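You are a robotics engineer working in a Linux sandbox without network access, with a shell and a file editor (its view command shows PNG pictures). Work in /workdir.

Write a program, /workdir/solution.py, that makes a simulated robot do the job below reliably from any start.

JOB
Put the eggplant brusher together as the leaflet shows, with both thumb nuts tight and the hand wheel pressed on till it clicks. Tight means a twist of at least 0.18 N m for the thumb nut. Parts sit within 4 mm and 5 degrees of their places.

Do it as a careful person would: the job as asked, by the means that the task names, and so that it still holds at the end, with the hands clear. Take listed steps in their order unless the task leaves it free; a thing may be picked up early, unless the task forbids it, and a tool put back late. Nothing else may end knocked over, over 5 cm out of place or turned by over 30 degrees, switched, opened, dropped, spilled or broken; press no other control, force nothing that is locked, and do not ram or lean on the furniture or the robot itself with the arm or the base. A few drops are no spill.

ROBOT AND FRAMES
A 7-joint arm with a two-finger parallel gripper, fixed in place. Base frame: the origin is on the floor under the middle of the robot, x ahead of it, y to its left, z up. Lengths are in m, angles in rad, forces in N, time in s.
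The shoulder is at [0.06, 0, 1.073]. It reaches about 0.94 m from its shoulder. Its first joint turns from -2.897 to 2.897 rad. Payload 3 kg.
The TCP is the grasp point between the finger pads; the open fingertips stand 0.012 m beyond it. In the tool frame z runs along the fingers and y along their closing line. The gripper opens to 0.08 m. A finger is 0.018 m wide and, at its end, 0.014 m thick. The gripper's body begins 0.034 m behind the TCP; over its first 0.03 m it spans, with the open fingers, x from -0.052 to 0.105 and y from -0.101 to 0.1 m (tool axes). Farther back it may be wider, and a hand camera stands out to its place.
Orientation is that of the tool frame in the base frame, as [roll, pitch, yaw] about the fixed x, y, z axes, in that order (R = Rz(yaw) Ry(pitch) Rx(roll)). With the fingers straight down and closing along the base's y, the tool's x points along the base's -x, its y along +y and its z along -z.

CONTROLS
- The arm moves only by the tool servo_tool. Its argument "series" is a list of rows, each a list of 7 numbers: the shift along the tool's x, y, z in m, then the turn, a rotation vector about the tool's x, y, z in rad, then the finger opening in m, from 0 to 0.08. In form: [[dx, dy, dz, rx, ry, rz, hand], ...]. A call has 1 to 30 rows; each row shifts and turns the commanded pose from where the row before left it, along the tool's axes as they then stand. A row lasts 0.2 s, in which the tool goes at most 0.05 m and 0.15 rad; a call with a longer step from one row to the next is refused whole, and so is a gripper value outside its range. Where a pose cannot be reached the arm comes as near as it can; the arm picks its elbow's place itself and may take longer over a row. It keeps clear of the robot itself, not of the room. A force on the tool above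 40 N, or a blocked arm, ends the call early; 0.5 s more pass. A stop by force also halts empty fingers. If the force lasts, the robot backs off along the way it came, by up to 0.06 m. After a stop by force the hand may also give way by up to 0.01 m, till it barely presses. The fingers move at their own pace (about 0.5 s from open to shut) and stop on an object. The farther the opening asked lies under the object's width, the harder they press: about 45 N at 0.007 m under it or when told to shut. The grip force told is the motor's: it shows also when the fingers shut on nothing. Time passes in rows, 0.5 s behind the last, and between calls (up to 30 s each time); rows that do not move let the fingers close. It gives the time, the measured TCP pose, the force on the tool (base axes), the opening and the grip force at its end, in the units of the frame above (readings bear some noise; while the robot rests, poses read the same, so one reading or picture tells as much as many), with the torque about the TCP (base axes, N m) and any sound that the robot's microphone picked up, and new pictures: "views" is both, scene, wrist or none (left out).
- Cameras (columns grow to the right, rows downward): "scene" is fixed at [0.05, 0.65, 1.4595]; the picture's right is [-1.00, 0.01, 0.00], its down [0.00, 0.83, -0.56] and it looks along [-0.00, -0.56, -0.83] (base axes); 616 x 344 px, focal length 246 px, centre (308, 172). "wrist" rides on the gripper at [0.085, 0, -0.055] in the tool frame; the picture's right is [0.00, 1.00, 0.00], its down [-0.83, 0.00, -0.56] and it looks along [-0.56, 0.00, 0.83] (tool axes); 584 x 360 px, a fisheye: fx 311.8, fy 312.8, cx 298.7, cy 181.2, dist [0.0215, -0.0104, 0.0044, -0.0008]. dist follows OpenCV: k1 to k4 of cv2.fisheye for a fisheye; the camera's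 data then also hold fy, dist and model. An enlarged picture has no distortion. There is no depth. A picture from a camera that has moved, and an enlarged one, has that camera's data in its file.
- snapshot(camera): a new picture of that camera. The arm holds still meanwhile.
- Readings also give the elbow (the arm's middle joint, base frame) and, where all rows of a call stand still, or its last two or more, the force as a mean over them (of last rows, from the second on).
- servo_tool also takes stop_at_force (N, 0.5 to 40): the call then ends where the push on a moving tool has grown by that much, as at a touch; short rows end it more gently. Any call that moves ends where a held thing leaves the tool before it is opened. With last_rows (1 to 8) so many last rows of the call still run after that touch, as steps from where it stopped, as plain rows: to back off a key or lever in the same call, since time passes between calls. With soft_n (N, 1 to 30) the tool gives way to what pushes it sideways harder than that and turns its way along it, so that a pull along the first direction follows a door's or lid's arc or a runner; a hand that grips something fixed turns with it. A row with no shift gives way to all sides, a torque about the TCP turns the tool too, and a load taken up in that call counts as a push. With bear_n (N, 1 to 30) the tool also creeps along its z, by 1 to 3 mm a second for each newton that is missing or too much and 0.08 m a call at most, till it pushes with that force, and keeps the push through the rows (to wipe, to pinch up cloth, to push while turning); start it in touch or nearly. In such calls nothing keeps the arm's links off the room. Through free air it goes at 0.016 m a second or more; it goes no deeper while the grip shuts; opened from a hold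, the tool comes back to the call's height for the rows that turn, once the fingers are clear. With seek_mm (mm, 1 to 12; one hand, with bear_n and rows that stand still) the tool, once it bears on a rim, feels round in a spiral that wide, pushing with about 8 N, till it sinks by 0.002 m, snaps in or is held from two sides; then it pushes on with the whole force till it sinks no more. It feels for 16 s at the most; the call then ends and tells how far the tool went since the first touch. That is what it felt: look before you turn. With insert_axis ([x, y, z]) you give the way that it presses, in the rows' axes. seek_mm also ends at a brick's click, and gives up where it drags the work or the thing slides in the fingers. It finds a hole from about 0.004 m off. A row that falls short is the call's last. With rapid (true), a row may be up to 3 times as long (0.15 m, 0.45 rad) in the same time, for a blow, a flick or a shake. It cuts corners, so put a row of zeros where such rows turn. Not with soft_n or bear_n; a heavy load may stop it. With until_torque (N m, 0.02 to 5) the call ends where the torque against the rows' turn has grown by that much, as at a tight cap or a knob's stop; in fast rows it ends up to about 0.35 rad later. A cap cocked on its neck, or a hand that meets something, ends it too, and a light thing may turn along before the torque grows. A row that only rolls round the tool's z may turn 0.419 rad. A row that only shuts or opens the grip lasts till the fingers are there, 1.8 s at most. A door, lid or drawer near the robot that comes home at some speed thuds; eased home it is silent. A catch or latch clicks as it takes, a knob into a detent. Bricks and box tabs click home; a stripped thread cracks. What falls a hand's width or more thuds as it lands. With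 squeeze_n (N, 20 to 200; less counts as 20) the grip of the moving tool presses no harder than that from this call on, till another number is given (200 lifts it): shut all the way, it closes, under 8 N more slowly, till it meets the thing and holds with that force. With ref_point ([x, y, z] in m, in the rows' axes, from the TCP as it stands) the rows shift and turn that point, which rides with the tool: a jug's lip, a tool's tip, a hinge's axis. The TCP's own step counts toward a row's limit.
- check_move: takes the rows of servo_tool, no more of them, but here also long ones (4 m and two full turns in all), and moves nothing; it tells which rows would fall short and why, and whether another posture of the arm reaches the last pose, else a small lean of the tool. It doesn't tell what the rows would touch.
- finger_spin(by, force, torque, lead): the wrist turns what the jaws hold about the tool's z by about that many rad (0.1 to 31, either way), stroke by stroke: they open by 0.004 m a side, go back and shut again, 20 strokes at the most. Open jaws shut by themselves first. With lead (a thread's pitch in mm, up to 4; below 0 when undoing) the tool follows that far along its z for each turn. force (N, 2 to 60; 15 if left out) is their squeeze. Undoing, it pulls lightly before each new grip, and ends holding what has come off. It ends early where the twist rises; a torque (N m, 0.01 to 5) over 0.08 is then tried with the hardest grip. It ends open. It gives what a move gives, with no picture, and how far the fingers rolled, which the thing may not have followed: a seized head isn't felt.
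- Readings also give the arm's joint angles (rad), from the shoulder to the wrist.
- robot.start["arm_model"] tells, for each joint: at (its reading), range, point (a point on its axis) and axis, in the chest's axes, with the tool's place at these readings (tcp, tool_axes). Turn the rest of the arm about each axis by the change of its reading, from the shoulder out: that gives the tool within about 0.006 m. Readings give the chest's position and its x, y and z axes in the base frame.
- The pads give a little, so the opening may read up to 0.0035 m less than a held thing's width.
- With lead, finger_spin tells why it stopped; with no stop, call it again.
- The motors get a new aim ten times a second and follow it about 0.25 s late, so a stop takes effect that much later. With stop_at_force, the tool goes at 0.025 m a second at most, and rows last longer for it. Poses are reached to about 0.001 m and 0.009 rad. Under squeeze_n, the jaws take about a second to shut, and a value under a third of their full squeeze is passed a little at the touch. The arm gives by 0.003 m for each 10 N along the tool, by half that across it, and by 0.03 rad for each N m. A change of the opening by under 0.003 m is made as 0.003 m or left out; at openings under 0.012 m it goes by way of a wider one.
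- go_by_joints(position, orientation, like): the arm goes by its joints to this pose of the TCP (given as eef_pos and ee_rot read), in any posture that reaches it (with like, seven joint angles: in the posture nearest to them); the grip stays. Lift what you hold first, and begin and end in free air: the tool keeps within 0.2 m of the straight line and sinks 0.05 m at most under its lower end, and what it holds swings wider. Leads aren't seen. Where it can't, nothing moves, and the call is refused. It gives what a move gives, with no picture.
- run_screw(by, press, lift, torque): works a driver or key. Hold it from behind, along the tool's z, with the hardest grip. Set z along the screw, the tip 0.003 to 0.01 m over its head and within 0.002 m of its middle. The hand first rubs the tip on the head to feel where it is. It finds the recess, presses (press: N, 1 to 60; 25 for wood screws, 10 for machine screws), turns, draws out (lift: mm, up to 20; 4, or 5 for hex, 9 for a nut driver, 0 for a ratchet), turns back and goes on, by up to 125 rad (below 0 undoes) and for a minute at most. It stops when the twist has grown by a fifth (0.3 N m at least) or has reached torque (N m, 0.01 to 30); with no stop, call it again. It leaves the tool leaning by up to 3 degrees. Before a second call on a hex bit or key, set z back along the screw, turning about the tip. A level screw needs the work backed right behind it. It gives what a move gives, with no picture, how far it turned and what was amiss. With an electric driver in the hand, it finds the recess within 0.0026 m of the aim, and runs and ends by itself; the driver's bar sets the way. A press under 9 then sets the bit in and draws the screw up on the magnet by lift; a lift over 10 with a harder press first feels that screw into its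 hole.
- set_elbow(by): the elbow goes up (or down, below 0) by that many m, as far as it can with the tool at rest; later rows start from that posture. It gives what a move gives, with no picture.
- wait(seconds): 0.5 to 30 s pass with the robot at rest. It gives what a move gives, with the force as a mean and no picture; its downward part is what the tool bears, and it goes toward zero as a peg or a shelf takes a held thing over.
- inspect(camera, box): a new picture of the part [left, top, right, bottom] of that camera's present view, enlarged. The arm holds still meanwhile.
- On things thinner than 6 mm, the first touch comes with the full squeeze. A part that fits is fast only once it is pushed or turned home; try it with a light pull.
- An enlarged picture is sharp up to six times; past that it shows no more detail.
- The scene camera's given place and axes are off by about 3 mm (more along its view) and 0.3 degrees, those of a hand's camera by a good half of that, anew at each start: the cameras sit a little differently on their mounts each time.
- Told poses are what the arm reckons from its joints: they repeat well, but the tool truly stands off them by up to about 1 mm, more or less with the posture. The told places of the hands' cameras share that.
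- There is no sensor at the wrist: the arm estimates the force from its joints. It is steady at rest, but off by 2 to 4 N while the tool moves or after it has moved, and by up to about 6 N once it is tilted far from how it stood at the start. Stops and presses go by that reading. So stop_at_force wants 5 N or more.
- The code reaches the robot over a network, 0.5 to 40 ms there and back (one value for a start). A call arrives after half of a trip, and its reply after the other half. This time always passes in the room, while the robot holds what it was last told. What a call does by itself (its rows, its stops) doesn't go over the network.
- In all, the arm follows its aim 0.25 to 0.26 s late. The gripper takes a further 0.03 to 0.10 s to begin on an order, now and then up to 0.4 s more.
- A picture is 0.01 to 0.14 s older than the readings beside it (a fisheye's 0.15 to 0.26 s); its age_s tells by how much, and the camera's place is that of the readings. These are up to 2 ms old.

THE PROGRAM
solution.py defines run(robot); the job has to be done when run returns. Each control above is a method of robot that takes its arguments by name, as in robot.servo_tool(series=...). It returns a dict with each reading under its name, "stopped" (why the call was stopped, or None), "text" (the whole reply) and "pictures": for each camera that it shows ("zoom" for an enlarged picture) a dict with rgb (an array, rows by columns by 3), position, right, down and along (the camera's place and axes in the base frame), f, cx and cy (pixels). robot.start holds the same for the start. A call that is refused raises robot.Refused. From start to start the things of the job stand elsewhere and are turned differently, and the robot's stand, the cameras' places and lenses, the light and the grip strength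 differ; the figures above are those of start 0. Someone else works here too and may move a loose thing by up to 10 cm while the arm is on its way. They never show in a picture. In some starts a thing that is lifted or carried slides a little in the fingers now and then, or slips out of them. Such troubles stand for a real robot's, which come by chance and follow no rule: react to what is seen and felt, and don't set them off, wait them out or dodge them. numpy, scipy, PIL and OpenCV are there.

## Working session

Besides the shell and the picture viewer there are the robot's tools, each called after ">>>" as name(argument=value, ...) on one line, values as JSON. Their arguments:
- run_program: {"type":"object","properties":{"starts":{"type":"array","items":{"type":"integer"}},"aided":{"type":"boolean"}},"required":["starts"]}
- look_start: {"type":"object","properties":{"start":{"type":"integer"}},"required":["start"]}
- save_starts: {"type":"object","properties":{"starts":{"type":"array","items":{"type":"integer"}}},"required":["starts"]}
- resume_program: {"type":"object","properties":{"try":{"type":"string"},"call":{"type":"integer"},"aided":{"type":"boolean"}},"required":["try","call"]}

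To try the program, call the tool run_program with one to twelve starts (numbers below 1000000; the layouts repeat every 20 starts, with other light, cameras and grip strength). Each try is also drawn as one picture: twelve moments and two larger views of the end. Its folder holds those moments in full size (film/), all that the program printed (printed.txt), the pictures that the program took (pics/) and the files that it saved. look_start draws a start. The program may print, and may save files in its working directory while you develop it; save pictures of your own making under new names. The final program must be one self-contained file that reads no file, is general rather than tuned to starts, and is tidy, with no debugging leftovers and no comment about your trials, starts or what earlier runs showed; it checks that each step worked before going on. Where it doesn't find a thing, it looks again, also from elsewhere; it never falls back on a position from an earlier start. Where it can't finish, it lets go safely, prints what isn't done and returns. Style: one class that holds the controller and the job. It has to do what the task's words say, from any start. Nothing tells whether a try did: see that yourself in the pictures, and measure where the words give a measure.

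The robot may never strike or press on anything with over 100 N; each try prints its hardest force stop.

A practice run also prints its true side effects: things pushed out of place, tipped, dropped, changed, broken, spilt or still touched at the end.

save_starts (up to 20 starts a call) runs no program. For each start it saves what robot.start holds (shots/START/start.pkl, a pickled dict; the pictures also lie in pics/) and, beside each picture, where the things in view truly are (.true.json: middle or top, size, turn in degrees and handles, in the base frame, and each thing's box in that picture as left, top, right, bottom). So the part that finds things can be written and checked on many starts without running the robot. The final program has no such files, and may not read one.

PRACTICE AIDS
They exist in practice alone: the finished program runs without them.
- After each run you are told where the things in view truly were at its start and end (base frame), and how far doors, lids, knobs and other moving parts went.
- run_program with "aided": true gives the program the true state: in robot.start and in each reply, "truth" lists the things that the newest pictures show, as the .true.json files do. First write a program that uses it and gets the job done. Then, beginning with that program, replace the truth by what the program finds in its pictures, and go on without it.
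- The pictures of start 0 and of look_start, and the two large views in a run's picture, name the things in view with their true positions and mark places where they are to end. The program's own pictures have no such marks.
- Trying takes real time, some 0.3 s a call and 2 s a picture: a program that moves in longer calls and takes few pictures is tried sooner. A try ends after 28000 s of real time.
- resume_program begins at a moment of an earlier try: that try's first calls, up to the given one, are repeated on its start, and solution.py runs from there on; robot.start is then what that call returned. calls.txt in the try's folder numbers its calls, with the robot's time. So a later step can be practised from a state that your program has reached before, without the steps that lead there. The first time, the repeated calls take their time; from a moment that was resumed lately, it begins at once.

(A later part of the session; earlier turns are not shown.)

```bash
cd /workdir && ls runs | tail -14; cat dev/ed.py; cat dev/hook.py; cat dev/x_drops.py; cat rs.sh; cat dev/sim3.py
```

```text
054_start379
055_start368
056_start380
056_start382
056_start386
056_start387
056_start389
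056_start390
056_start393
056_start395
056_start396
056_start397
056_start398
056_start399
V='/workdir/dev/c_vision.py'; P='/workdir/dev/b_parts.py'; J='/workdir/dev/d_job.py'; G='/workdir/dev/a_geometry.py'; H='/workdir/dev/hook.py'
def sub(f,a,b):
    s=open(f).read(); assert s.count(a)==1,(f,s.count(a),a); open(f,'w').write(s.replace(a,b))
def between(f,a,b,new):
    """replace from the start of a up to (not including) b"""
    s=open(f).read(); assert s.count(a)==1,(f,s.count(a),a); i=s.index(a); j=s.index(b,i+1) if b else len(s); open(f,'w').write(s[:i]+new+s[j:])

# ======== development hook ========
import time as _time, pickle as _pickle, traceback as _tb, os as _os
_LOG=open('log.txt','w'); _N=[0]; _T0=_time.process_time(); _VIEWS=[]; _TRUTH={}
_NAME={'frame':'brusher frame','guard':'splash guard','wheel':'hand wheel','pan':'dirt pan','keeper':'bearing keeper','nut':'thumb nut','board':'fittings board','packet':'seed packet'}
def _log(*a): _LOG.write(" ".join(map(str,a))+"\n"); _LOG.flush()
def _fmt(T): return '[%s | %s]'%(' '.join('%.1f'%v for v in T[:3,3]*1000),' '.join('%.1f'%v for v in np.degrees(turn_vector(T[:3,:3]))))
def _draw(view,items,tag):
    im=np.ascontiguousarray(view.rgb[:,:,::-1]).copy()
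    for kind,T,col in items:
        for u in project(view,apply(T,kind.points[visible_edges(view,kind,T,[])])): cv2.circle(im,(int(u[0]*16),int(u[1]*16)),14,col,-1,cv2.LINE_AA,4)
    _N[0]+=1; cv2.putText(im,'%d %s'%(_N[0],tag),(3,15),0,0.55,(0,0,255),2); cv2.imwrite('d%03d_%s.jpg'%(_N[0],tag.replace(' ','_')),im)
def _err(t):
    c=apply(t.T,t.kind.middle); tr=[x for x in _TRUTH.get(_NAME.get(t.name,t.name),[])]
    if not tr: return ''
    x=min(tr,key=lambda x:norm(c-x['centre'])); return 'err %s'%np.round((c-x['centre'])*1000,1)
class _Robot:
    def __init__(s,r): s.r=r; s.start=r.start; s.Refused=r.Refused; s.n=0
    def __getattr__(s,name):
        def f(**k):
            s.n+=1
            try: rep=getattr(s.r,name)(**k)
            except s.r.Refused as e: _log('   #%d %s REFUSED %s'%(s.n,name,e)); raise
            if rep.get('truth'):
                d={}
                for t in rep['truth']:
                    if 'size' in t: d.setdefault(t['name'],[]).append(t)
                _TRUTH.update(d)
            if rep.get('stopped') and 'as much as was asked' not in rep['stopped']: _log('   #%d %s STOP %s'%(s.n,name,rep['stopped']))
            extra=[l for l in rep.get('text','').split('\n') if l.split(':')[0] not in('clock','eef_pos','ee_rot','force','ft_torque','finger_gap','finger_force','joint angles','elbow','chest position','chest axes',"joints allow a turn about the tool's z of",'stops so far','mean force','') and not l.startswith('stopped')]
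            if name=='finger_spin': extra+=['j %s z %.4f gap %.1f'%(np.round(rep['joint angles'],2),rep['eef_pos'][2],rep['finger_gap']*1000)]+[l for l in rep['text'].split('\n') if l.startswith('joints allow')]
            if extra and name not in('inspect','snapshot'): _log('   #%d %s: %s'%(s.n,name,' / '.join(extra)[:400]))
            return rep
        return f
_LAST=[]
def print(*a): _log('  P:',*a)
_oldso=Assembler.set_opening
def _so(s,o):
    n=s.robot.n; _oldso(s,o)
    if s.robot.n>n+1: _log('   #%d SLOW GRIP to %.1f: gap %.1f force %.0f'%(s.robot.n,o*1000,s.state['finger_gap']*1000,s.state['finger_force']))
Assembler.set_opening=_so
def _wrap(name,after=None,before=None,quiet=False):
    old=getattr(Assembler,name)
    def new(self,*a,**k):
        t=_time.process_time(); n=self.robot.n; b=before(self,*a) if before else None
        if not quiet and name not in('plan_seat','plan_ledge','plan_pry','plan_aside','plan_drag','plan_pull'): _LAST[:]=[]
        try: r=old(self,*a,**k)
        except Setback as e:
            _log('%s #%d-%d SETBACK %s'%(name,n,self.robot.n,e))
            if after and name in('locate','survey','confirm','still_there'): after(self,None,b,*a)
            raise
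        x=after(self,r,b,*a) if after else ''
        if x is not None: _log(('  ' if quiet else '')+'%s #%d-%d %.1fs'%(name,n,self.robot.n,_time.process_time()-t),x)
        return r
    setattr(Assembler,name,new)
def _drawall(s,t,tag):
    for v in _LAST: _draw(v,[(x.kind,x.T,(255,0,255) if x is t or t is None else (255,255,0)) for x in s.others() if x.name not in('leaflet','roller rest') and (t is None or x is t or not x.seat)],tag)
def _after_locate(s,r,b,t):
    _drawall(s,t,'loc '+t.name)
    return '%s tilt %.1f z %.1f %s d%d'%(t.name,np.degrees(np.arccos(min(t.T[2,2],1))),(t.T[2,3]-s.bench)*1000,_err(t),_N[0]) if t.T is not None else ''
def _after_survey(s,r,b,*a):
    _drawall(s,None,'survey')
    return ' '.join('%s:%s'%(t.name[:3],'?' if t.T is None else '%.0f'%norm(np.array(_err(t)[5:-1].split() or [0],float))) for t in s.things if not t.seat)+' d%d'%_N[0]
def _after_plan(s,p,b,t,*a):
    if t is s.held and p: return None
    return t.name+(' none' if not p else ' cost %.0f lean %.0f/%.0f at %s margin %.1f/%.1f'%(p.cost,lean(t.T@p.grip),lean(p.goal@p.grip),np.round(p.grip[:3,3]*1000),p.margin*1000,p.release*1000))
_FITS=[]
_oldfit=fit_edges
def fit_edges(*a,**k):
    r=_oldfit(*a,**k); _FITS.append(r); del _FITS[:-12]; return r
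def _after_hold(s,r,b,*a):
    P=s.tool; T=P@b; now=P@s.hold.seen; d=inv(P)@now@inv(T)@P
    _draw(_LAST[-1],[(s.held.kind,T,(0,255,0)),(s.held.kind,now,(255,0,255))],'hold '+s.held.name)
    return '%s gap %.1f %s q%.2f d%d'%('REF' if a else 'SLID' if norm(d[:3,3])>.0012 or norm(turn_vector(d[:3,:3]))>.03 else 'firm',s.state['finger_gap']*1000,_fmt(d),r,_N[0])
_FIT=[None]
def _after_rem(s,fit,b,t,views,spread):
    _FIT[0]=fit
    if fit.denied: return 'DENIED %s f%.2f q%.2f seen %.2f'%(t.name,fit.filled,fit.quality,fit.seen)
def _fs(): f=_FIT[0]; return 'q%.2f f%.2f seen %.2f d%d'%(f.quality,f.filled,f.seen,_N[0])
def _after_frame(s,r,b,*a):
    _draw(_LAST[-1],[(s.frame.kind,s.frame.T,(255,0,255))],'frame'); return _fmt(inv(b)@s.frame.T)+_fs()
def _after_there(s,r,b,t):
    _draw(_LAST[-1],[(t.kind,_FIT[0].T,(255,0,255))],'there'); return _fmt(inv(t.T)@_FIT[0].T)+_fs()
def _after_confirm(s,r,b,t,seat,home):
    if s.frame.T is None: return ''
    _drawall(s,t,'confirm '+t.name); x='%s %s %s'%(seat.name,_fmt(inv(s.frame.T@home)@_FIT[0].T),_fs())
    if not t.seat: _log('   '+x)
    return x
for _n,_f in dict(find_frame=None,calibrate=lambda s,r,b:'bench %.4f mount %s %s'%(s.bench,_fmt(s.mount),_err(s.frame)),survey=_after_survey,locate=_after_locate,plan_seat=_after_plan,plan_aside=_after_plan,plan_pry=lambda s,q,b,*a:q and 'cost %.0f rise %.0f roll %.0f at %s lean %.0f span %.0f'%(q.cost,q.rise,q.roll,np.round(q.pinch[:3,3]*1000),lean(q.T@q.grip),q.width*1000),plan_ledge=lambda s,r,b,*a:r and 'way %s lean %.0f'%(np.round(r.way*1000),lean(r.touch)),plan_drag=lambda s,r,b,*a:r and 'way %s lean %.0f cost %.0f'%(np.round(r.way*1000),lean(r.touch),r.cost),plan_pull=lambda s,r,b,*a:r and r.first and 'leeway %.1f at %s move %s'%(r.leeway*1000,np.round(r.first.grip[:3,3]*1000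),_fmt(inv(s.frame.T)@r.first.move@s.frame.T)),shift_frame=lambda s,r,b,*a:_fmt(s.frame.T),fetch=lambda *a:None,lay_aside=lambda *a:None,pry=None,slot_in=lambda s,r,b,*a:'short %.1f'%(s.shortfall(*a)*1000),draw_back=None,insert=lambda s,r,b,*a:'short %.1f force %s'%(s.shortfall(*a)*1000,s.state['force']),set_down=None,drag=None,tighten=None,press_on=lambda s,r,b,*a:'short %.1f force %s heard %s'%(s.shortfall(*a)*1000,s.state['force'],s.state.get('heard')),confirm=_after_confirm,recover=None).items():
    if hasattr(Assembler,_n): _wrap(_n,_f)
_wrap('check_hold',_after_hold,lambda s,*a:s.hold.seen,True); _wrap('sight_frame',_after_frame,lambda s,*a:s.frame.T,True); _wrap('still_there',_after_there,None,True); _wrap('remeasure',_after_rem,None,True)
_oldpic=Assembler.picture
def _pic(s,*a):
    v=_oldpic(s,*a)
    if v:
        _LAST.append(v)
        if KEEP: _VIEWS.append(dict(n=s.robot.n,T=v.T,told=v.told,f=v.f,centre=v.centre,rgb=v.rgb,near=v.near,tool=s.tool,gains=s.gains,held=s.held and (s.held.name,s.hold.T),things=[(t.name,t.T) for t in s.others()],load=[t.name for t in s.things if t.seat],outline=s.outline,bench=s.bench,truth=dict(_TRUTH)))
    return v
Assembler.picture=_pic
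_oldfp=Assembler.fit_part
def _fp(s):
    seat=s.open_seats[0]
    if KEEP and not s.held:
        d={k:getattr(s,k) for k in('mount','bench','outline','station','centre','area','gains','camera','arm','chest','shoulder','lens','aim','opening')}
        d['things']=[(t.T,t.seat and t.seat.name,t.home,t.dropped) for t in s.things]; d['leaflet']=s.leaflet.T; d['fixtures']=[f.T for f in s.fixtures]; d['n']=s.robot.n
        _pickle.dump(d,open('state_%d.pkl'%s.robot.n,'wb'))
    _log('--- %s try %d at #%d'%(seat.name,s.tries,s.robot.n))
    return _oldfp(s)
Assembler.fit_part=_fp
def _resume(robot,path):
    d=_pickle.load(open(path,'rb')); robot.start=dict(robot.start); robot.start.setdefault('arm_model',d['arm']); robot.start['pictures']={'wrist':d['lens']}; robot.start.setdefault('chest position',d['chest'])
    a=Assembler(robot); robot.n=d.pop('n')
    for t,(T,seat,home,dropped) in zip(a.things,d.pop('things')):
        t.T,t.home,t.dropped=T,home,dropped; t.seat=next((x for x in SEATS if x.name==seat),None)
        if t.seat: a.frame.kind=joined(a.frame.kind,t.kind,home)
    a.leaflet.T=d.pop('leaflet'); a.fixtures=[Bag(name='roller rest',kind=ROLLER_REST,T=T) for T in d.pop('fixtures')]
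    a.area=hull(np.vstack([apply(t.T,t.kind.corners) for t in a.things[:-2] if t.T is not None])); d.setdefault('station',a.frame.T); d.setdefault('centre',d['station'][:3,3]); vars(a).update(d); a.set_up=lambda:None; return a
RESUME=None
def run(robot):
    a=_resume(_Robot(robot),RESUME) if RESUME else Assembler(_Robot(robot))
    try: a.assemble()
    except Exception: _log(_tb.format_exc()); __import__('builtins').print(_tb.format_exc()[-200:])
    finally:
        _log('calls',a.robot.n,'cpu %.0f'%(_time.process_time()-_T0))
        if KEEP: _pickle.dump(_VIEWS,open('views.pkl','wb'))
KEEP=True

# ---- experiment: drop parts in their first carry to the seat
_RNG=[]; _SEEN=set(); CHANCE=dict(pan=.3,keeper=.35,nut=.4,wheel=.7,guard=0); CHANCE['drive brush']=.45; CHANCE['short brush']=.45
_oldcarry=Assembler.carry; _oldcall=Assembler.call; _oldpres=Assembler.present
def _pres(s,seat,home):
    if not _RNG: _RNG.append(np.random.default_rng(int(abs(s.frame.T[0,3])*1e7)))
    rng=_RNG[0]
    if seat.name not in _SEEN and rng.random()<CHANCE[s.held.name]:
        def call(control,**k):
            if control=='servo_tool':
                n=len(k['series']); i=int(rng.integers(min(2,n-1),n)); _log('   DROP %s at row %d of %d'%(seat.name,i,n))
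                o=min(s.hold.gap+.007,.08)
                k['series']=[r if j<i else r[:6]+[o] for j,r in enumerate((k['series']+[[0]*7]*4)[:min(i+4,30)])]
                del s.call; _oldcall(s,control,**k); s.aim=s.tool; s.lose_hold()
            return _oldcall(s,control,**k)
        s.call=call
    _SEEN.add(seat.name)
    return _oldpres(s,seat,home)
Assembler.present=_pres
#!/bin/sh
# rs.sh run call [extra]
cd /workdir; ./mk.sh $3; echo "
RESUME='$(ls -d /workdir/runs/$1* | head -1)/state_$2.pkl'" >> solution.py
exec(open('/workdir/dev/sim.py').read().split("if __name__")[0])
RUNS=['036_start28%d'%i for i in range(10)]+['031_start250','031_start251','031_start252','035_start273','035_start274','036_start275','035_start276','036_start277','035_start278','035_start279']
def turned(i,rot):
    a=first(RUNS[i]); 
    back=np.cross(UP,a.leaflet.T[:3,0]); back=unit(back*(1,1,0)); base=np.degrees(np.arctan2(back[1],back[0]))-90
    yaw=np.degrees(np.arctan2(a.frame.T[1,0],a.frame.T[0,0])); rel=(yaw-base+45)%90-45
    a.frame.T=pose(a.frame.T[:3,3],angles(z=base+rel+rot)); 
    for t in a.things[3:]:
        if t.T is not None and clearance(shifted(t.T,.003*UP)[None],t.kind.blocks,gather([(a.frame.kind.blocks,a.frame.T)]))[0]<.003:
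            t.T=resting(t.kind,levelled(t.kind,t.T)[:3,:3],a.free_spots(t)[0],a.bench)
    for k in range(20):
        if clearance(shifted(a.frame.T,.003*UP)[None],a.frame.kind.blocks,gather([(t.kind.blocks,t.T) for t in (a.board,a.guard)]))[0]>.004: break
        a.frame.T=shifted(a.frame.T,.003*back)
    a.station=a.frame.T; a.centre=a.frame.T[:3,3]; return a
if __name__=='__main__':
    rot=int(sys.argv[1]); lo=int(sys.argv[2]) if len(sys.argv)>2 else 0
    for i in (map(int,sys.argv[2:]) if len(sys.argv)>2 else range(20)):
        a=turned(i,rot); r=norm((a.frame.T[:3,3]-a.shoulder)[:2]); out=[]
        for s in SEATS:
            for a.tries in (0,):
                x=solve(a,s)
                if x[-1].startswith('ok'): break
                for t in a.things: t.trail=[]
            if not x[-1].startswith('ok'): out.append('FAIL '+s.name+' '+' '.join(x[-2:])); break
            if a.tries or any('shift' in y for y in x): out.append('%s(t%d): %s'%(s.name,a.tries,' '.join(x)))
        print(rot,i,'r%.3f'%r,'moved %.0f/%.0f'%(norm((a.frame.T-a.station)[:3,3])*1000,attitude_gap(a.frame.kind,a.frame.T,a.station)),out,flush=True)
```

```bash
cd /workdir && cat dev/b_parts.py
```

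```text
# ---------------------------------------------------------------- the hand and the parts

def fingers(opening):
    half = opening / MM / 2
    return [row for s in (1, -1) for row in ((-9, 9, s * half, s * (half + 14), -10, 12),
                                             (-10, 10, s * (half + 4), s * (half + 21), -20, -10),
                                             (-11, 11, s * (half + 8), s * (half + 27), -36, -20))]


def hand(opening):
    return blocks(fingers(opening) + [(-20, 20, -102, 102, -115, -35), (-53, -20, -17, 17, -90, -45),
                                      (20, 75, -7, 7, -105, -68), (72, 111, -16, 16, -92, -48),
                                      (-50, 50, -50, 50, -260, -95)])


def grips(width, points, headings, base=np.eye(3), back=0):
    """Grips on a part: at each (x, y, z, cost), closing along each heading, swung round the closing line.

    back: how far the TCP stays short of the point, along the fingers.
    """
    swings = [0, 8, -8] + [s * a for a in range(15, 180, 15) for s in (1, -1)] + [180]
    turns = [base @ angles(z=heading) @ angles(y=swing) @ DOWN for heading, swing in product(headings, swings)]
    return [(drawn(x, y, z, R) @ drawn(0, 0, -back), cost, width * MM) for (x, y, z, cost), R in product(points, turns)]


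def part(colour, painted, bulk, spacing, steel=(), holes=(), rests=(np.eye(3),), yaws=180, axis=None, twin=None,
         holds=(), crisp_from=-99, steady=0, fewest=1, sag=0, slide=0):
    """A kind of thing: its solids (painted in its colour, or bare steel), its blocks and its edge points.

    spacing, fewest: how far apart its edge points are, and how many the shortest edge has.
    rests: the ways it can lie, best first. axis: 0 or 2 if it is round about its x or z.
    twin: the turn that makes it look almost the same. holds: its grips.
    crisp_from: the height under which its edges are too rounded to measure by.
    steady: from how many degrees of tilt it falls back onto its rest.
    sag, slide: how far it may hang over sideways in the fingers (degrees), and slide along its y (mm).
    """
    solids = list(painted) + list(steel)
    samples, bare = [], []
    for owner, edges in [(s, s.edges) for s in solids] + [(None, h) for h in holes]:
        for a, b, first, second in edges:
            n = max(fewest, int(norm(b - a) / (spacing * MM)))
            points = a + (np.arange(n)[:, None] + 0.5) / n * (b - a)
            points = points[points[:, 2] > crisp_from * MM]
            for other in solids:
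                if owner is not None and other is not owner:
                    points = points[(other.offsets - points @ other.normals.T).min(1) < -0.4 * MM]
            samples += [(p, unit(b - a), first, second) for p in points]
            bare += [any(owner is s for s in steel)] * len(points)
    points, tangents, first, second = np.array(samples).transpose(1, 0, 2)
    corners = np.vstack([s.corners for s in solids])
    low, high = corners.min(0), corners.max(0)
    return Bag(colour=colour, colours={colour}, solids=solids, painted=painted, blocks=blocks(bulk), corners=corners,
               middle=(low + high) / 2, size=(high - low).max(), height=(high - low)[2],
               rests=rests, steady=steady, yaws=yaws, axis=axis, twin=twin, sag=sag, slide=slide, points=points,
               tangents=tangents, bare=np.array(bare), first=first, second=second, sharp=(first * second).sum(1) < 0.7,
               grips=np.array([g[0] for g in holds]), costs=np.array([g[1] for g in holds], float),
               widths=np.array([g[2] for g in holds]))


def joined(kind, other, at):
    """How a kind of thing looks with another one seated on it."""
    def placed(solids):
        return [Bag(corners=apply(at, s.corners), normals=s.normals @ R.T,
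                    offsets=s.offsets + s.normals @ R.T @ at[:3, 3]) for s in solids]

    R = at[:3, :3]
    whole = Bag(**vars(kind))
    whole.colours = kind.colours | other.colours
    whole.solids, whole.painted = kind.solids + placed(other.solids), kind.painted + placed(other.painted)
    added = dict(points=apply(at, other.points), tangents=other.tangents @ R.T, first=other.first @ R.T,
                 second=other.second @ R.T, sharp=other.sharp, bare=np.ones_like(other.bare))
    for name, rows in added.items():
        setattr(whole, name, np.concatenate([getattr(kind, name), rows]))
    return whole


def frame_part():
    solids, bulk = [box(-96, 96, -70, 70, 0, 10)], [(-96, 96, -70, 70, 0, 10)]
    for s in (1, -1):
        solids += [box(s * 78, s * 96, -70, 55.5, 10, 55), box(s * 78, s * 96, 55.5, 70, 10, 30),
                   box(s * 84, s * 96, 55.5, 64.5, 30, 74), box(s * 78, s * 96, 64.5, 70, 30, 74)]
        solids += [box(s * 78, s * 96, a, b, 55, 74) for a, b in ((-70, -35.7), (-22.3, 22.3), (35.7, 55.5))]
        solids += [box(s * 93, s * 96, y - 6.7, y + 6.7, 55, 74) for y in (-29, 29) if (s, y) != (1, -29)]
        bulk += [(s * 78, s * 96, -70, 55.5, 0, 74), (s * 84, s * 96, 55.5, 70, 0, 74),
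                 (s * 78, s * 84, 64.5, 70, 0, 74), (s * 84, s * 90, -3, 3, 74, 102), (-50, 50, s * 46, s * 50, 10, 14)]
    studs = [cylinder(3, 74, 102, centre=(x, 0), sides=12) for x in (87, -87)]
    holds = grips(18, [(x, y, 70, 0) for x in (87, -87) for y in (-61, 0, 61)], (90, 270))
    return part("green", solids, bulk, 3, steel=studs, twin=pose(R=angles(z=180)), crisp_from=1, holds=holds)


def pan_part():
    outline = [(70, -41), (70, 41), (66.5, 44.5), (-66.5, 44.5), (-70, 41), (-70, -41), (-66.5, -44.5), (66.5, -44.5)]
    bulk = [(-70.5, 70.5, -44.5, 44.5, 0, 1)]
    holds = []
    for s in (1, -1):
        bulk += [(-70.5, 70.5, s * 43.5, s * 44.5, 0, 22), (s * 69.5, s * 70.5, -44.5, 44.5, 0, 22)]
        holds += grips(3, [(x, s * 44, z, abs(x) / 2 + 3 * (z - 17)) for x in (0, 15, -15, 30, -30, 45, -45)
                           for z in (17, 20)], (0, 180))
        holds += grips(3, [(s * 70, y, 19, 25 + abs(y) / 2) for y in (0, 20, -20)], (90, 270))
    return part("white", [prism(outline, 0, 22)], bulk, 2, holds=holds, crisp_from=21.5, sag=5)


def brush_part(colour, end):
    driven = end > 107
    steel = [cylinder(5, -92, end, ALONG_X, sides=16)] + [cylinder(8, 97.5, 107.5, ALONG_X, sides=16)] * driven
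    bulk = [(-72, 72, -y, y, -z, z) for y, z in ((20.7, 6), (18.5, 12), (12, 18.5), (6, 20.7))]
    points = [(x, 0, z, abs(x) / 2 + z - 3) for x in (0, 15, -15, 30, -30, 45, -45) for z in (3, 6)]
    holds = [g for roll in (0, 10, -10, 20, -20, 30, -30) for g in grips(
        41, [(*angles(x=roll) @ p[:3], p[3]) for p in points], (0, 180), base=angles(x=roll))]
    return part(colour, [cylinder(20.7, -72, 72, ALONG_X)], bulk + [(-92, end, -5, 5, -5, 5)], 3, steel=steel,
                axis=0, twin=pose(R=angles(z=180)) if driven else None, holds=holds)


def keeper_part():
    bulk = [(-9, 9, -45, 45, 8, 20), (-5, 5, 24.2, 33.8, 0, 8), (-5, 5, -33.8, -24.2, 0, 8)]
    along = (0, 6, -6, 14, -14, 22, -22, 30, -30, 38, -38)
    holds = grips(18, [(0, y, z, abs(y) + 2 * abs(z - 20.5)) for y in along for z in (10, 16, 20.5)], (90, 270))
    holds += grips(18, [(0, y, 4, 20 + abs(y)) for y in along[:7]], (90, 270))
    holds += grips(12, [(x, y, 14, 20) for x in (8, -8) for y in (0, 10, -10)], (0, 180), base=angles(x=90))
    holds += grips(67.6, [(0, 0, z, 30) for z in (-2, -5)], (0, 180))  # over both lugs
    return part("dark", [box(*row) for row in bulk], bulk, 1.5, yaws=360, holes=[hole(4, 20, 1), hole(4, 8, -1)],
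                rests=(np.eye(3), angles(x=90), angles(y=90), angles(y=180)),
                twin=drawn(0, 0, 28, angles(y=180)), holds=holds, slide=47)


def nut_part():
    bulk = [(-13.3, 13.3, -6, 6, 4, 16), (-6, 6, -13.3, 13.3, 4, 16), (-10, 10, -10, 10, 4, 16), (-7, 7, -7, 7, 0, 4)]
    holds = [g for z, back, cost in ((10, 6, 0), (10, 9, 8), (5, 9, 20))
             for g in grips(26.5, [(0, 0, z, cost)], range(0, 360, 10), back=back)]
    return part("brass", [cylinder(13.2, 4, 16), cylinder(8, 0, 4)], bulk, 1.5, yaws=360, axis=2, holds=holds,
                rests=(np.eye(3), angles(y=90), angles(y=180), angles(y=45)),
                steady=15, holes=[hole(3.3, 16, 1), hole(3.3, 0, -1)], twin=drawn(0, 0, 20, angles(y=180)))


def wheel_part():
    bulk = [(0, 19, -y, y, -z, z) for y, z in ((27, 9), (23.5, 16), (16, 23.5), (9, 27))]
    places = (9, 2, 0), (13, 2, 5), (5, 2, 5), (13, 6, 15), (5, 6, 15)
    holds = [g for roll, (x, back, cost) in product(range(0, 360, 15), places)
             for g in grips(53.5, [(x, 0, 0, cost)], (0, 180), angles(x=roll), back)]
    return part("red", [cylinder(26.8, 0, 16, ALONG_X, sides=32), cylinder(24, 16, 19, ALONG_X, sides=32)], bulk, 2,
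                rests=(np.eye(3), angles(y=-90), angles(y=90)), yaws=360, holes=[hole(5.1, 0, -1, ALONG_X)],
                axis=0, twin=drawn(19, 0, 0, angles(z=180)), holds=holds, steady=8)


def guard_part():
    bulk = [(-83, 83, -2.5, 2.5, 0, 85)]
    places = list(product((*range(-65, 66, 20), 75, -75), (72, 79)))
    holds = [g for side, heading in ((-1, 0), (1, 180))  # held off its middle, the camera sees one end whole
             for g in grips(5, [(side * x, 0, z, abs(x - 35) / 2 + z - 72) for x, z in places], [heading])]
    return part("orange", [box(-82.6, 82.6, -2.45, 2.45, 0.3, 84.7)], bulk, 4, fewest=20,
                rests=(np.eye(3), angles(x=90)), holds=holds)


def plain_part(colour, bulk):
    return part(colour, [box(*bulk[0])], bulk, 5)


ALONG_X = np.array([[0.0, 0, 1], [1, 0, 0], [0, 1, 0]])
PARTS = {
    "frame": frame_part(),
    "guard": guard_part(),
    "wheel": wheel_part(),
    "drive brush": brush_part("yellow", 122.5),
    "short brush": brush_part("white", 92),
    "pan": pan_part(),
    "keeper": keeper_part(),
    "nut": nut_part(),
    "board": plain_part("wood", [(-165, 165, -47, 47, 0, 8), (-59, 59, 23, 39, 0, 24), (115, 145, -28, 20, 0, 18)]),
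    "packet": plain_part("print", [(-26, 26, -40, 40, 0, 18)]),
}
WRIST = blocks([(-80, 80, -80, 80, -75, 75)])
LEAFLET = plain_part("any", [(-215, 215, 0, 6, 0, 315)])
ROLLER_REST = plain_part("wood", [(-75, 75, -58, 58, 0, 13)])


def seat(name, kind, point, turns, depth, way=(0, 0, -1), slant=MOST_LEAN, slack=4):
    """A place on the frame: the poses that a part may take there, and the way and depth by which it goes in.

    slant: how far the fingers may be off plumb there. slack: how far short the hand may bring it.
    """
    return Bag(name=name, kind=PARTS[kind], poses=np.array([drawn(*point, R) for R in turns]),
               depth=depth * MM, way=np.array(way, float), entry=np.array(way) * -(depth + 8) * MM,
               slant=slant, slack=slack * MM)


def off_line(seat, T):
    """How far a pose on the frame lies off the line along which a part enters its seat."""
    return norm(np.cross((T - seat.poses[0])[:3, 3], seat.way))


EITHER_WAY = [angles(z=0), angles(z=180)]
ROLLED = [angles(x=a) for a in range(-40, 41, 10)]
ANY_HEADING = [angles(z=a) for a in range(0, 360, 30)]
SEATS = [
    seat("dirt pan", "pan", (0, 0, 10), EITHER_WAY, 6, slack=6),
    seat("drive brush", "drive brush", (0, -29, 60), ROLLED, 19),
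    seat("short brush", "short brush", (0, 29, 60), [a @ b for a, b in product(EITHER_WAY, ROLLED)], 19),
    seat("right keeper", "keeper", (87, 0, 66), EITHER_WAY, 28, slack=6),
    seat("left keeper", "keeper", (-87, 0, 66), EITHER_WAY, 28, slack=6),
    seat("right thumb nut", "nut", (87, 0, 86), ANY_HEADING, 16, slant=4, slack=11),
    seat("left thumb nut", "nut", (-87, 0, 86), ANY_HEADING, 16, slant=4, slack=11),
    seat("hand wheel", "wheel", (107.5, -29, 60), [angles(x=a) for a in range(0, 360, 15)], 15, (-1, 0, 0), slack=10),
    seat("splash guard", "guard", (0, 60, 30), EITHER_WAY, 44, slack=6),
]
KIT = ["frame", "guard", "board", "wheel", "drive brush", "short brush", "pan", "keeper", "keeper", "nut", "nut",
       "packet", "packet"]
```

```bash
cd /workdir && tail -60 runs/056_start395/log.txt | cut -c1-260 | head -40; for r in 382 397 398; do echo == $r; grep -n 'DROP\|SETBACK\|P:' runs/056_start$r/log.txt | cut -c1-160 | tail -14; done
```

```text
lay_aside #532-550 SETBACK the hand fell short of its aim
  P: the hand fell short of its aim
   #554 servo_tool: out of reach, approached as far as the arm can: row 2 (row 2: joint 1, 7 at its end (1 is at the shoulder); short by 0.022 m and 0.0 rad)
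recover #550-554 SETBACK the hand fell short of its aim
  P: the hand fell short of its aim
   #555 servo_tool: out of reach, approached as far as the arm can: row 1 (row 1: joint 1, 7 at its end (1 is at the shoulder); short by 0.02 m and 0.0 rad)
recover #554-555 SETBACK the hand fell short of its aim
  P: the hand fell short of its aim
   #556 servo_tool: out of reach, approached as far as the arm can: row 1 (row 1: joint 1, 7 at its end (1 is at the shoulder); short by 0.02 m and 0.0 rad)
recover #555-556 SETBACK the hand fell short of its aim
  P: the hand fell short of its aim
   #557 servo_tool: out of reach, approached as far as the arm can: row 1 (row 1: joint 1, 7 at its end (1 is at the shoulder); short by 0.02 m and 0.0 rad)
recover #556-557 SETBACK the hand fell short of its aim
  P: the hand fell short of its aim
   #558 servo_tool: out of reach, approached as far as the arm can: row 1 (row 1: joint 1, 7 at its end (1 is at the shoulder); short by 0.02 m and 0.0 rad)
recover #557-558 SETBACK the hand fell short of its aim
  P: the hand fell short of its aim
   #559 servo_tool: out of reach, approached as far as the arm can: row 1 (row 1: joint 1, 7 at its end (1 is at the shoulder); short by 0.02 m and 0.0 rad)
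recover #558-559 SETBACK the hand fell short of its aim
  P: the hand fell short of its aim
   #560 servo_tool: out of reach, approached as far as the arm can: row 1 (row 1: joint 1, 7 at its end (1 is at the shoulder); short by 0.025 m and 0.0 rad)
recover #559-560 SETBACK the hand fell short of its aim
  P: the hand fell short of its aim
   #561 servo_tool: out of reach, approached as far as the arm can: row 1 (row 1: joint 1, 7 at its end (1 is at the shoulder); short by 0.02 m and 0.0 rad)
recover #560-561 SETBACK the hand fell short of its aim
  P: the hand fell short of its aim
   #562 servo_tool: out of reach, approached as far as the arm can: row 1 (row 1: joint 1, 7 at its end (1 is at the shoulder); short by 0.02 m and 0.0 rad)
recover #561-562 SETBACK the hand fell short of its aim
  P: the hand fell short of its aim
   #563 servo_tool: out of reach, approached as far as the arm can: row 1 (row 1: joint 1, 7 at its end (1 is at the shoulder); short by 0.02 m and 0.0 rad)
  P: the hand fell short of its aim
   #564 servo_tool: out of reach, approached as far as the arm can: row 1 (row 1: joint 1, 7 at its end (1 is at the shoulder); short by 0.02 m and 0.0 rad)
recover #563-564 SETBACK the hand fell short of its aim
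  P: the hand fell short of its aim
   #565 servo_tool: out of reach, approached as far as the arm can: row 1 (row 1: joint 1, 7 at its end (1 is at the shoulder); short by 0.02 m and 0.0 rad)
recover #564-565 SETBACK the hand fell short of its aim
  P: the hand fell short of its aim
   #566 servo_tool: out of reach, approached as far as the arm can: row 1 (row 1: joint 1, 7 at its end (1 is at the shoulder); short by 0.02 m and 0.0 rad)
recover #565-566 SETBACK the hand fell short of its aim
  P: the hand fell short of its aim
== 382
23:  P: not found: pan
26:survey #139-167 SETBACK not found: pan
27:  P: not found: pan
30:survey #167-195 SETBACK not found: pan
31:  P: not found: pan
34:survey #195-223 SETBACK not found: pan
35:  P: not found: pan
38:survey #223-251 SETBACK not found: pan
39:  P: not found: pan
42:survey #251-279 SETBACK not found: pan
43:  P: not found: pan
46:survey #279-307 SETBACK not found: pan
47:  P: not found: pan
48:  P: Not done: dirt pan, drive brush, short brush, right keeper, left keeper, right thumb nut, left thumb nut, hand wheel, splash guard
== 397
32:  P: the pan is not where it was
39:still_there #148-150 SETBACK the pan has been moved
40:fetch #145-150 SETBACK the pan has been moved
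41:  P: the pan has been moved
44:locate #152-159 SETBACK the pan is not where it was
45:  P: the pan is not where it was
52:still_there #179-181 SETBACK the pan has been moved
53:fetch #176-181 SETBACK the pan has been moved
54:  P: the pan has been moved
57:locate #183-190 SETBACK the pan is not where it was
58:  P: the pan is not where it was
63:survey #190-219 SETBACK not found: pan
64:  P: not found: pan
65:  P: Not done: dirt pan, drive brush, short brush, right keeper, left keeper, right thumb nut, left thumb nut, hand wheel, splash guard
== 398
15:  P: The dirt pan is in place.
21:   DROP drive brush at row 6 of 20
22:  P: the drive brush slipped out of the fingers
30:  P: the drive brush can't be brought to lie so that it can be taken
37:  P: the drive brush can't be brought to lie so that it can be taken
44:  P: the drive brush can't be brought to lie so that it can be taken
51:  P: the drive brush can't be brought to lie so that it can be taken
58:  P: the drive brush can't be brought to lie so that it can be taken
65:  P: the drive brush can't be brought to lie so that it can be taken
72:  P: the drive brush can't be brought to lie so that it can be taken
79:  P: the drive brush can't be brought to lie so that it can be taken
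86:  P: the drive brush can't be brought to lie so that it can be taken
87:  P: Not done: drive brush, short brush, right keeper, left keeper, right thumb nut, left thumb nut, hand wheel, splash guard
```

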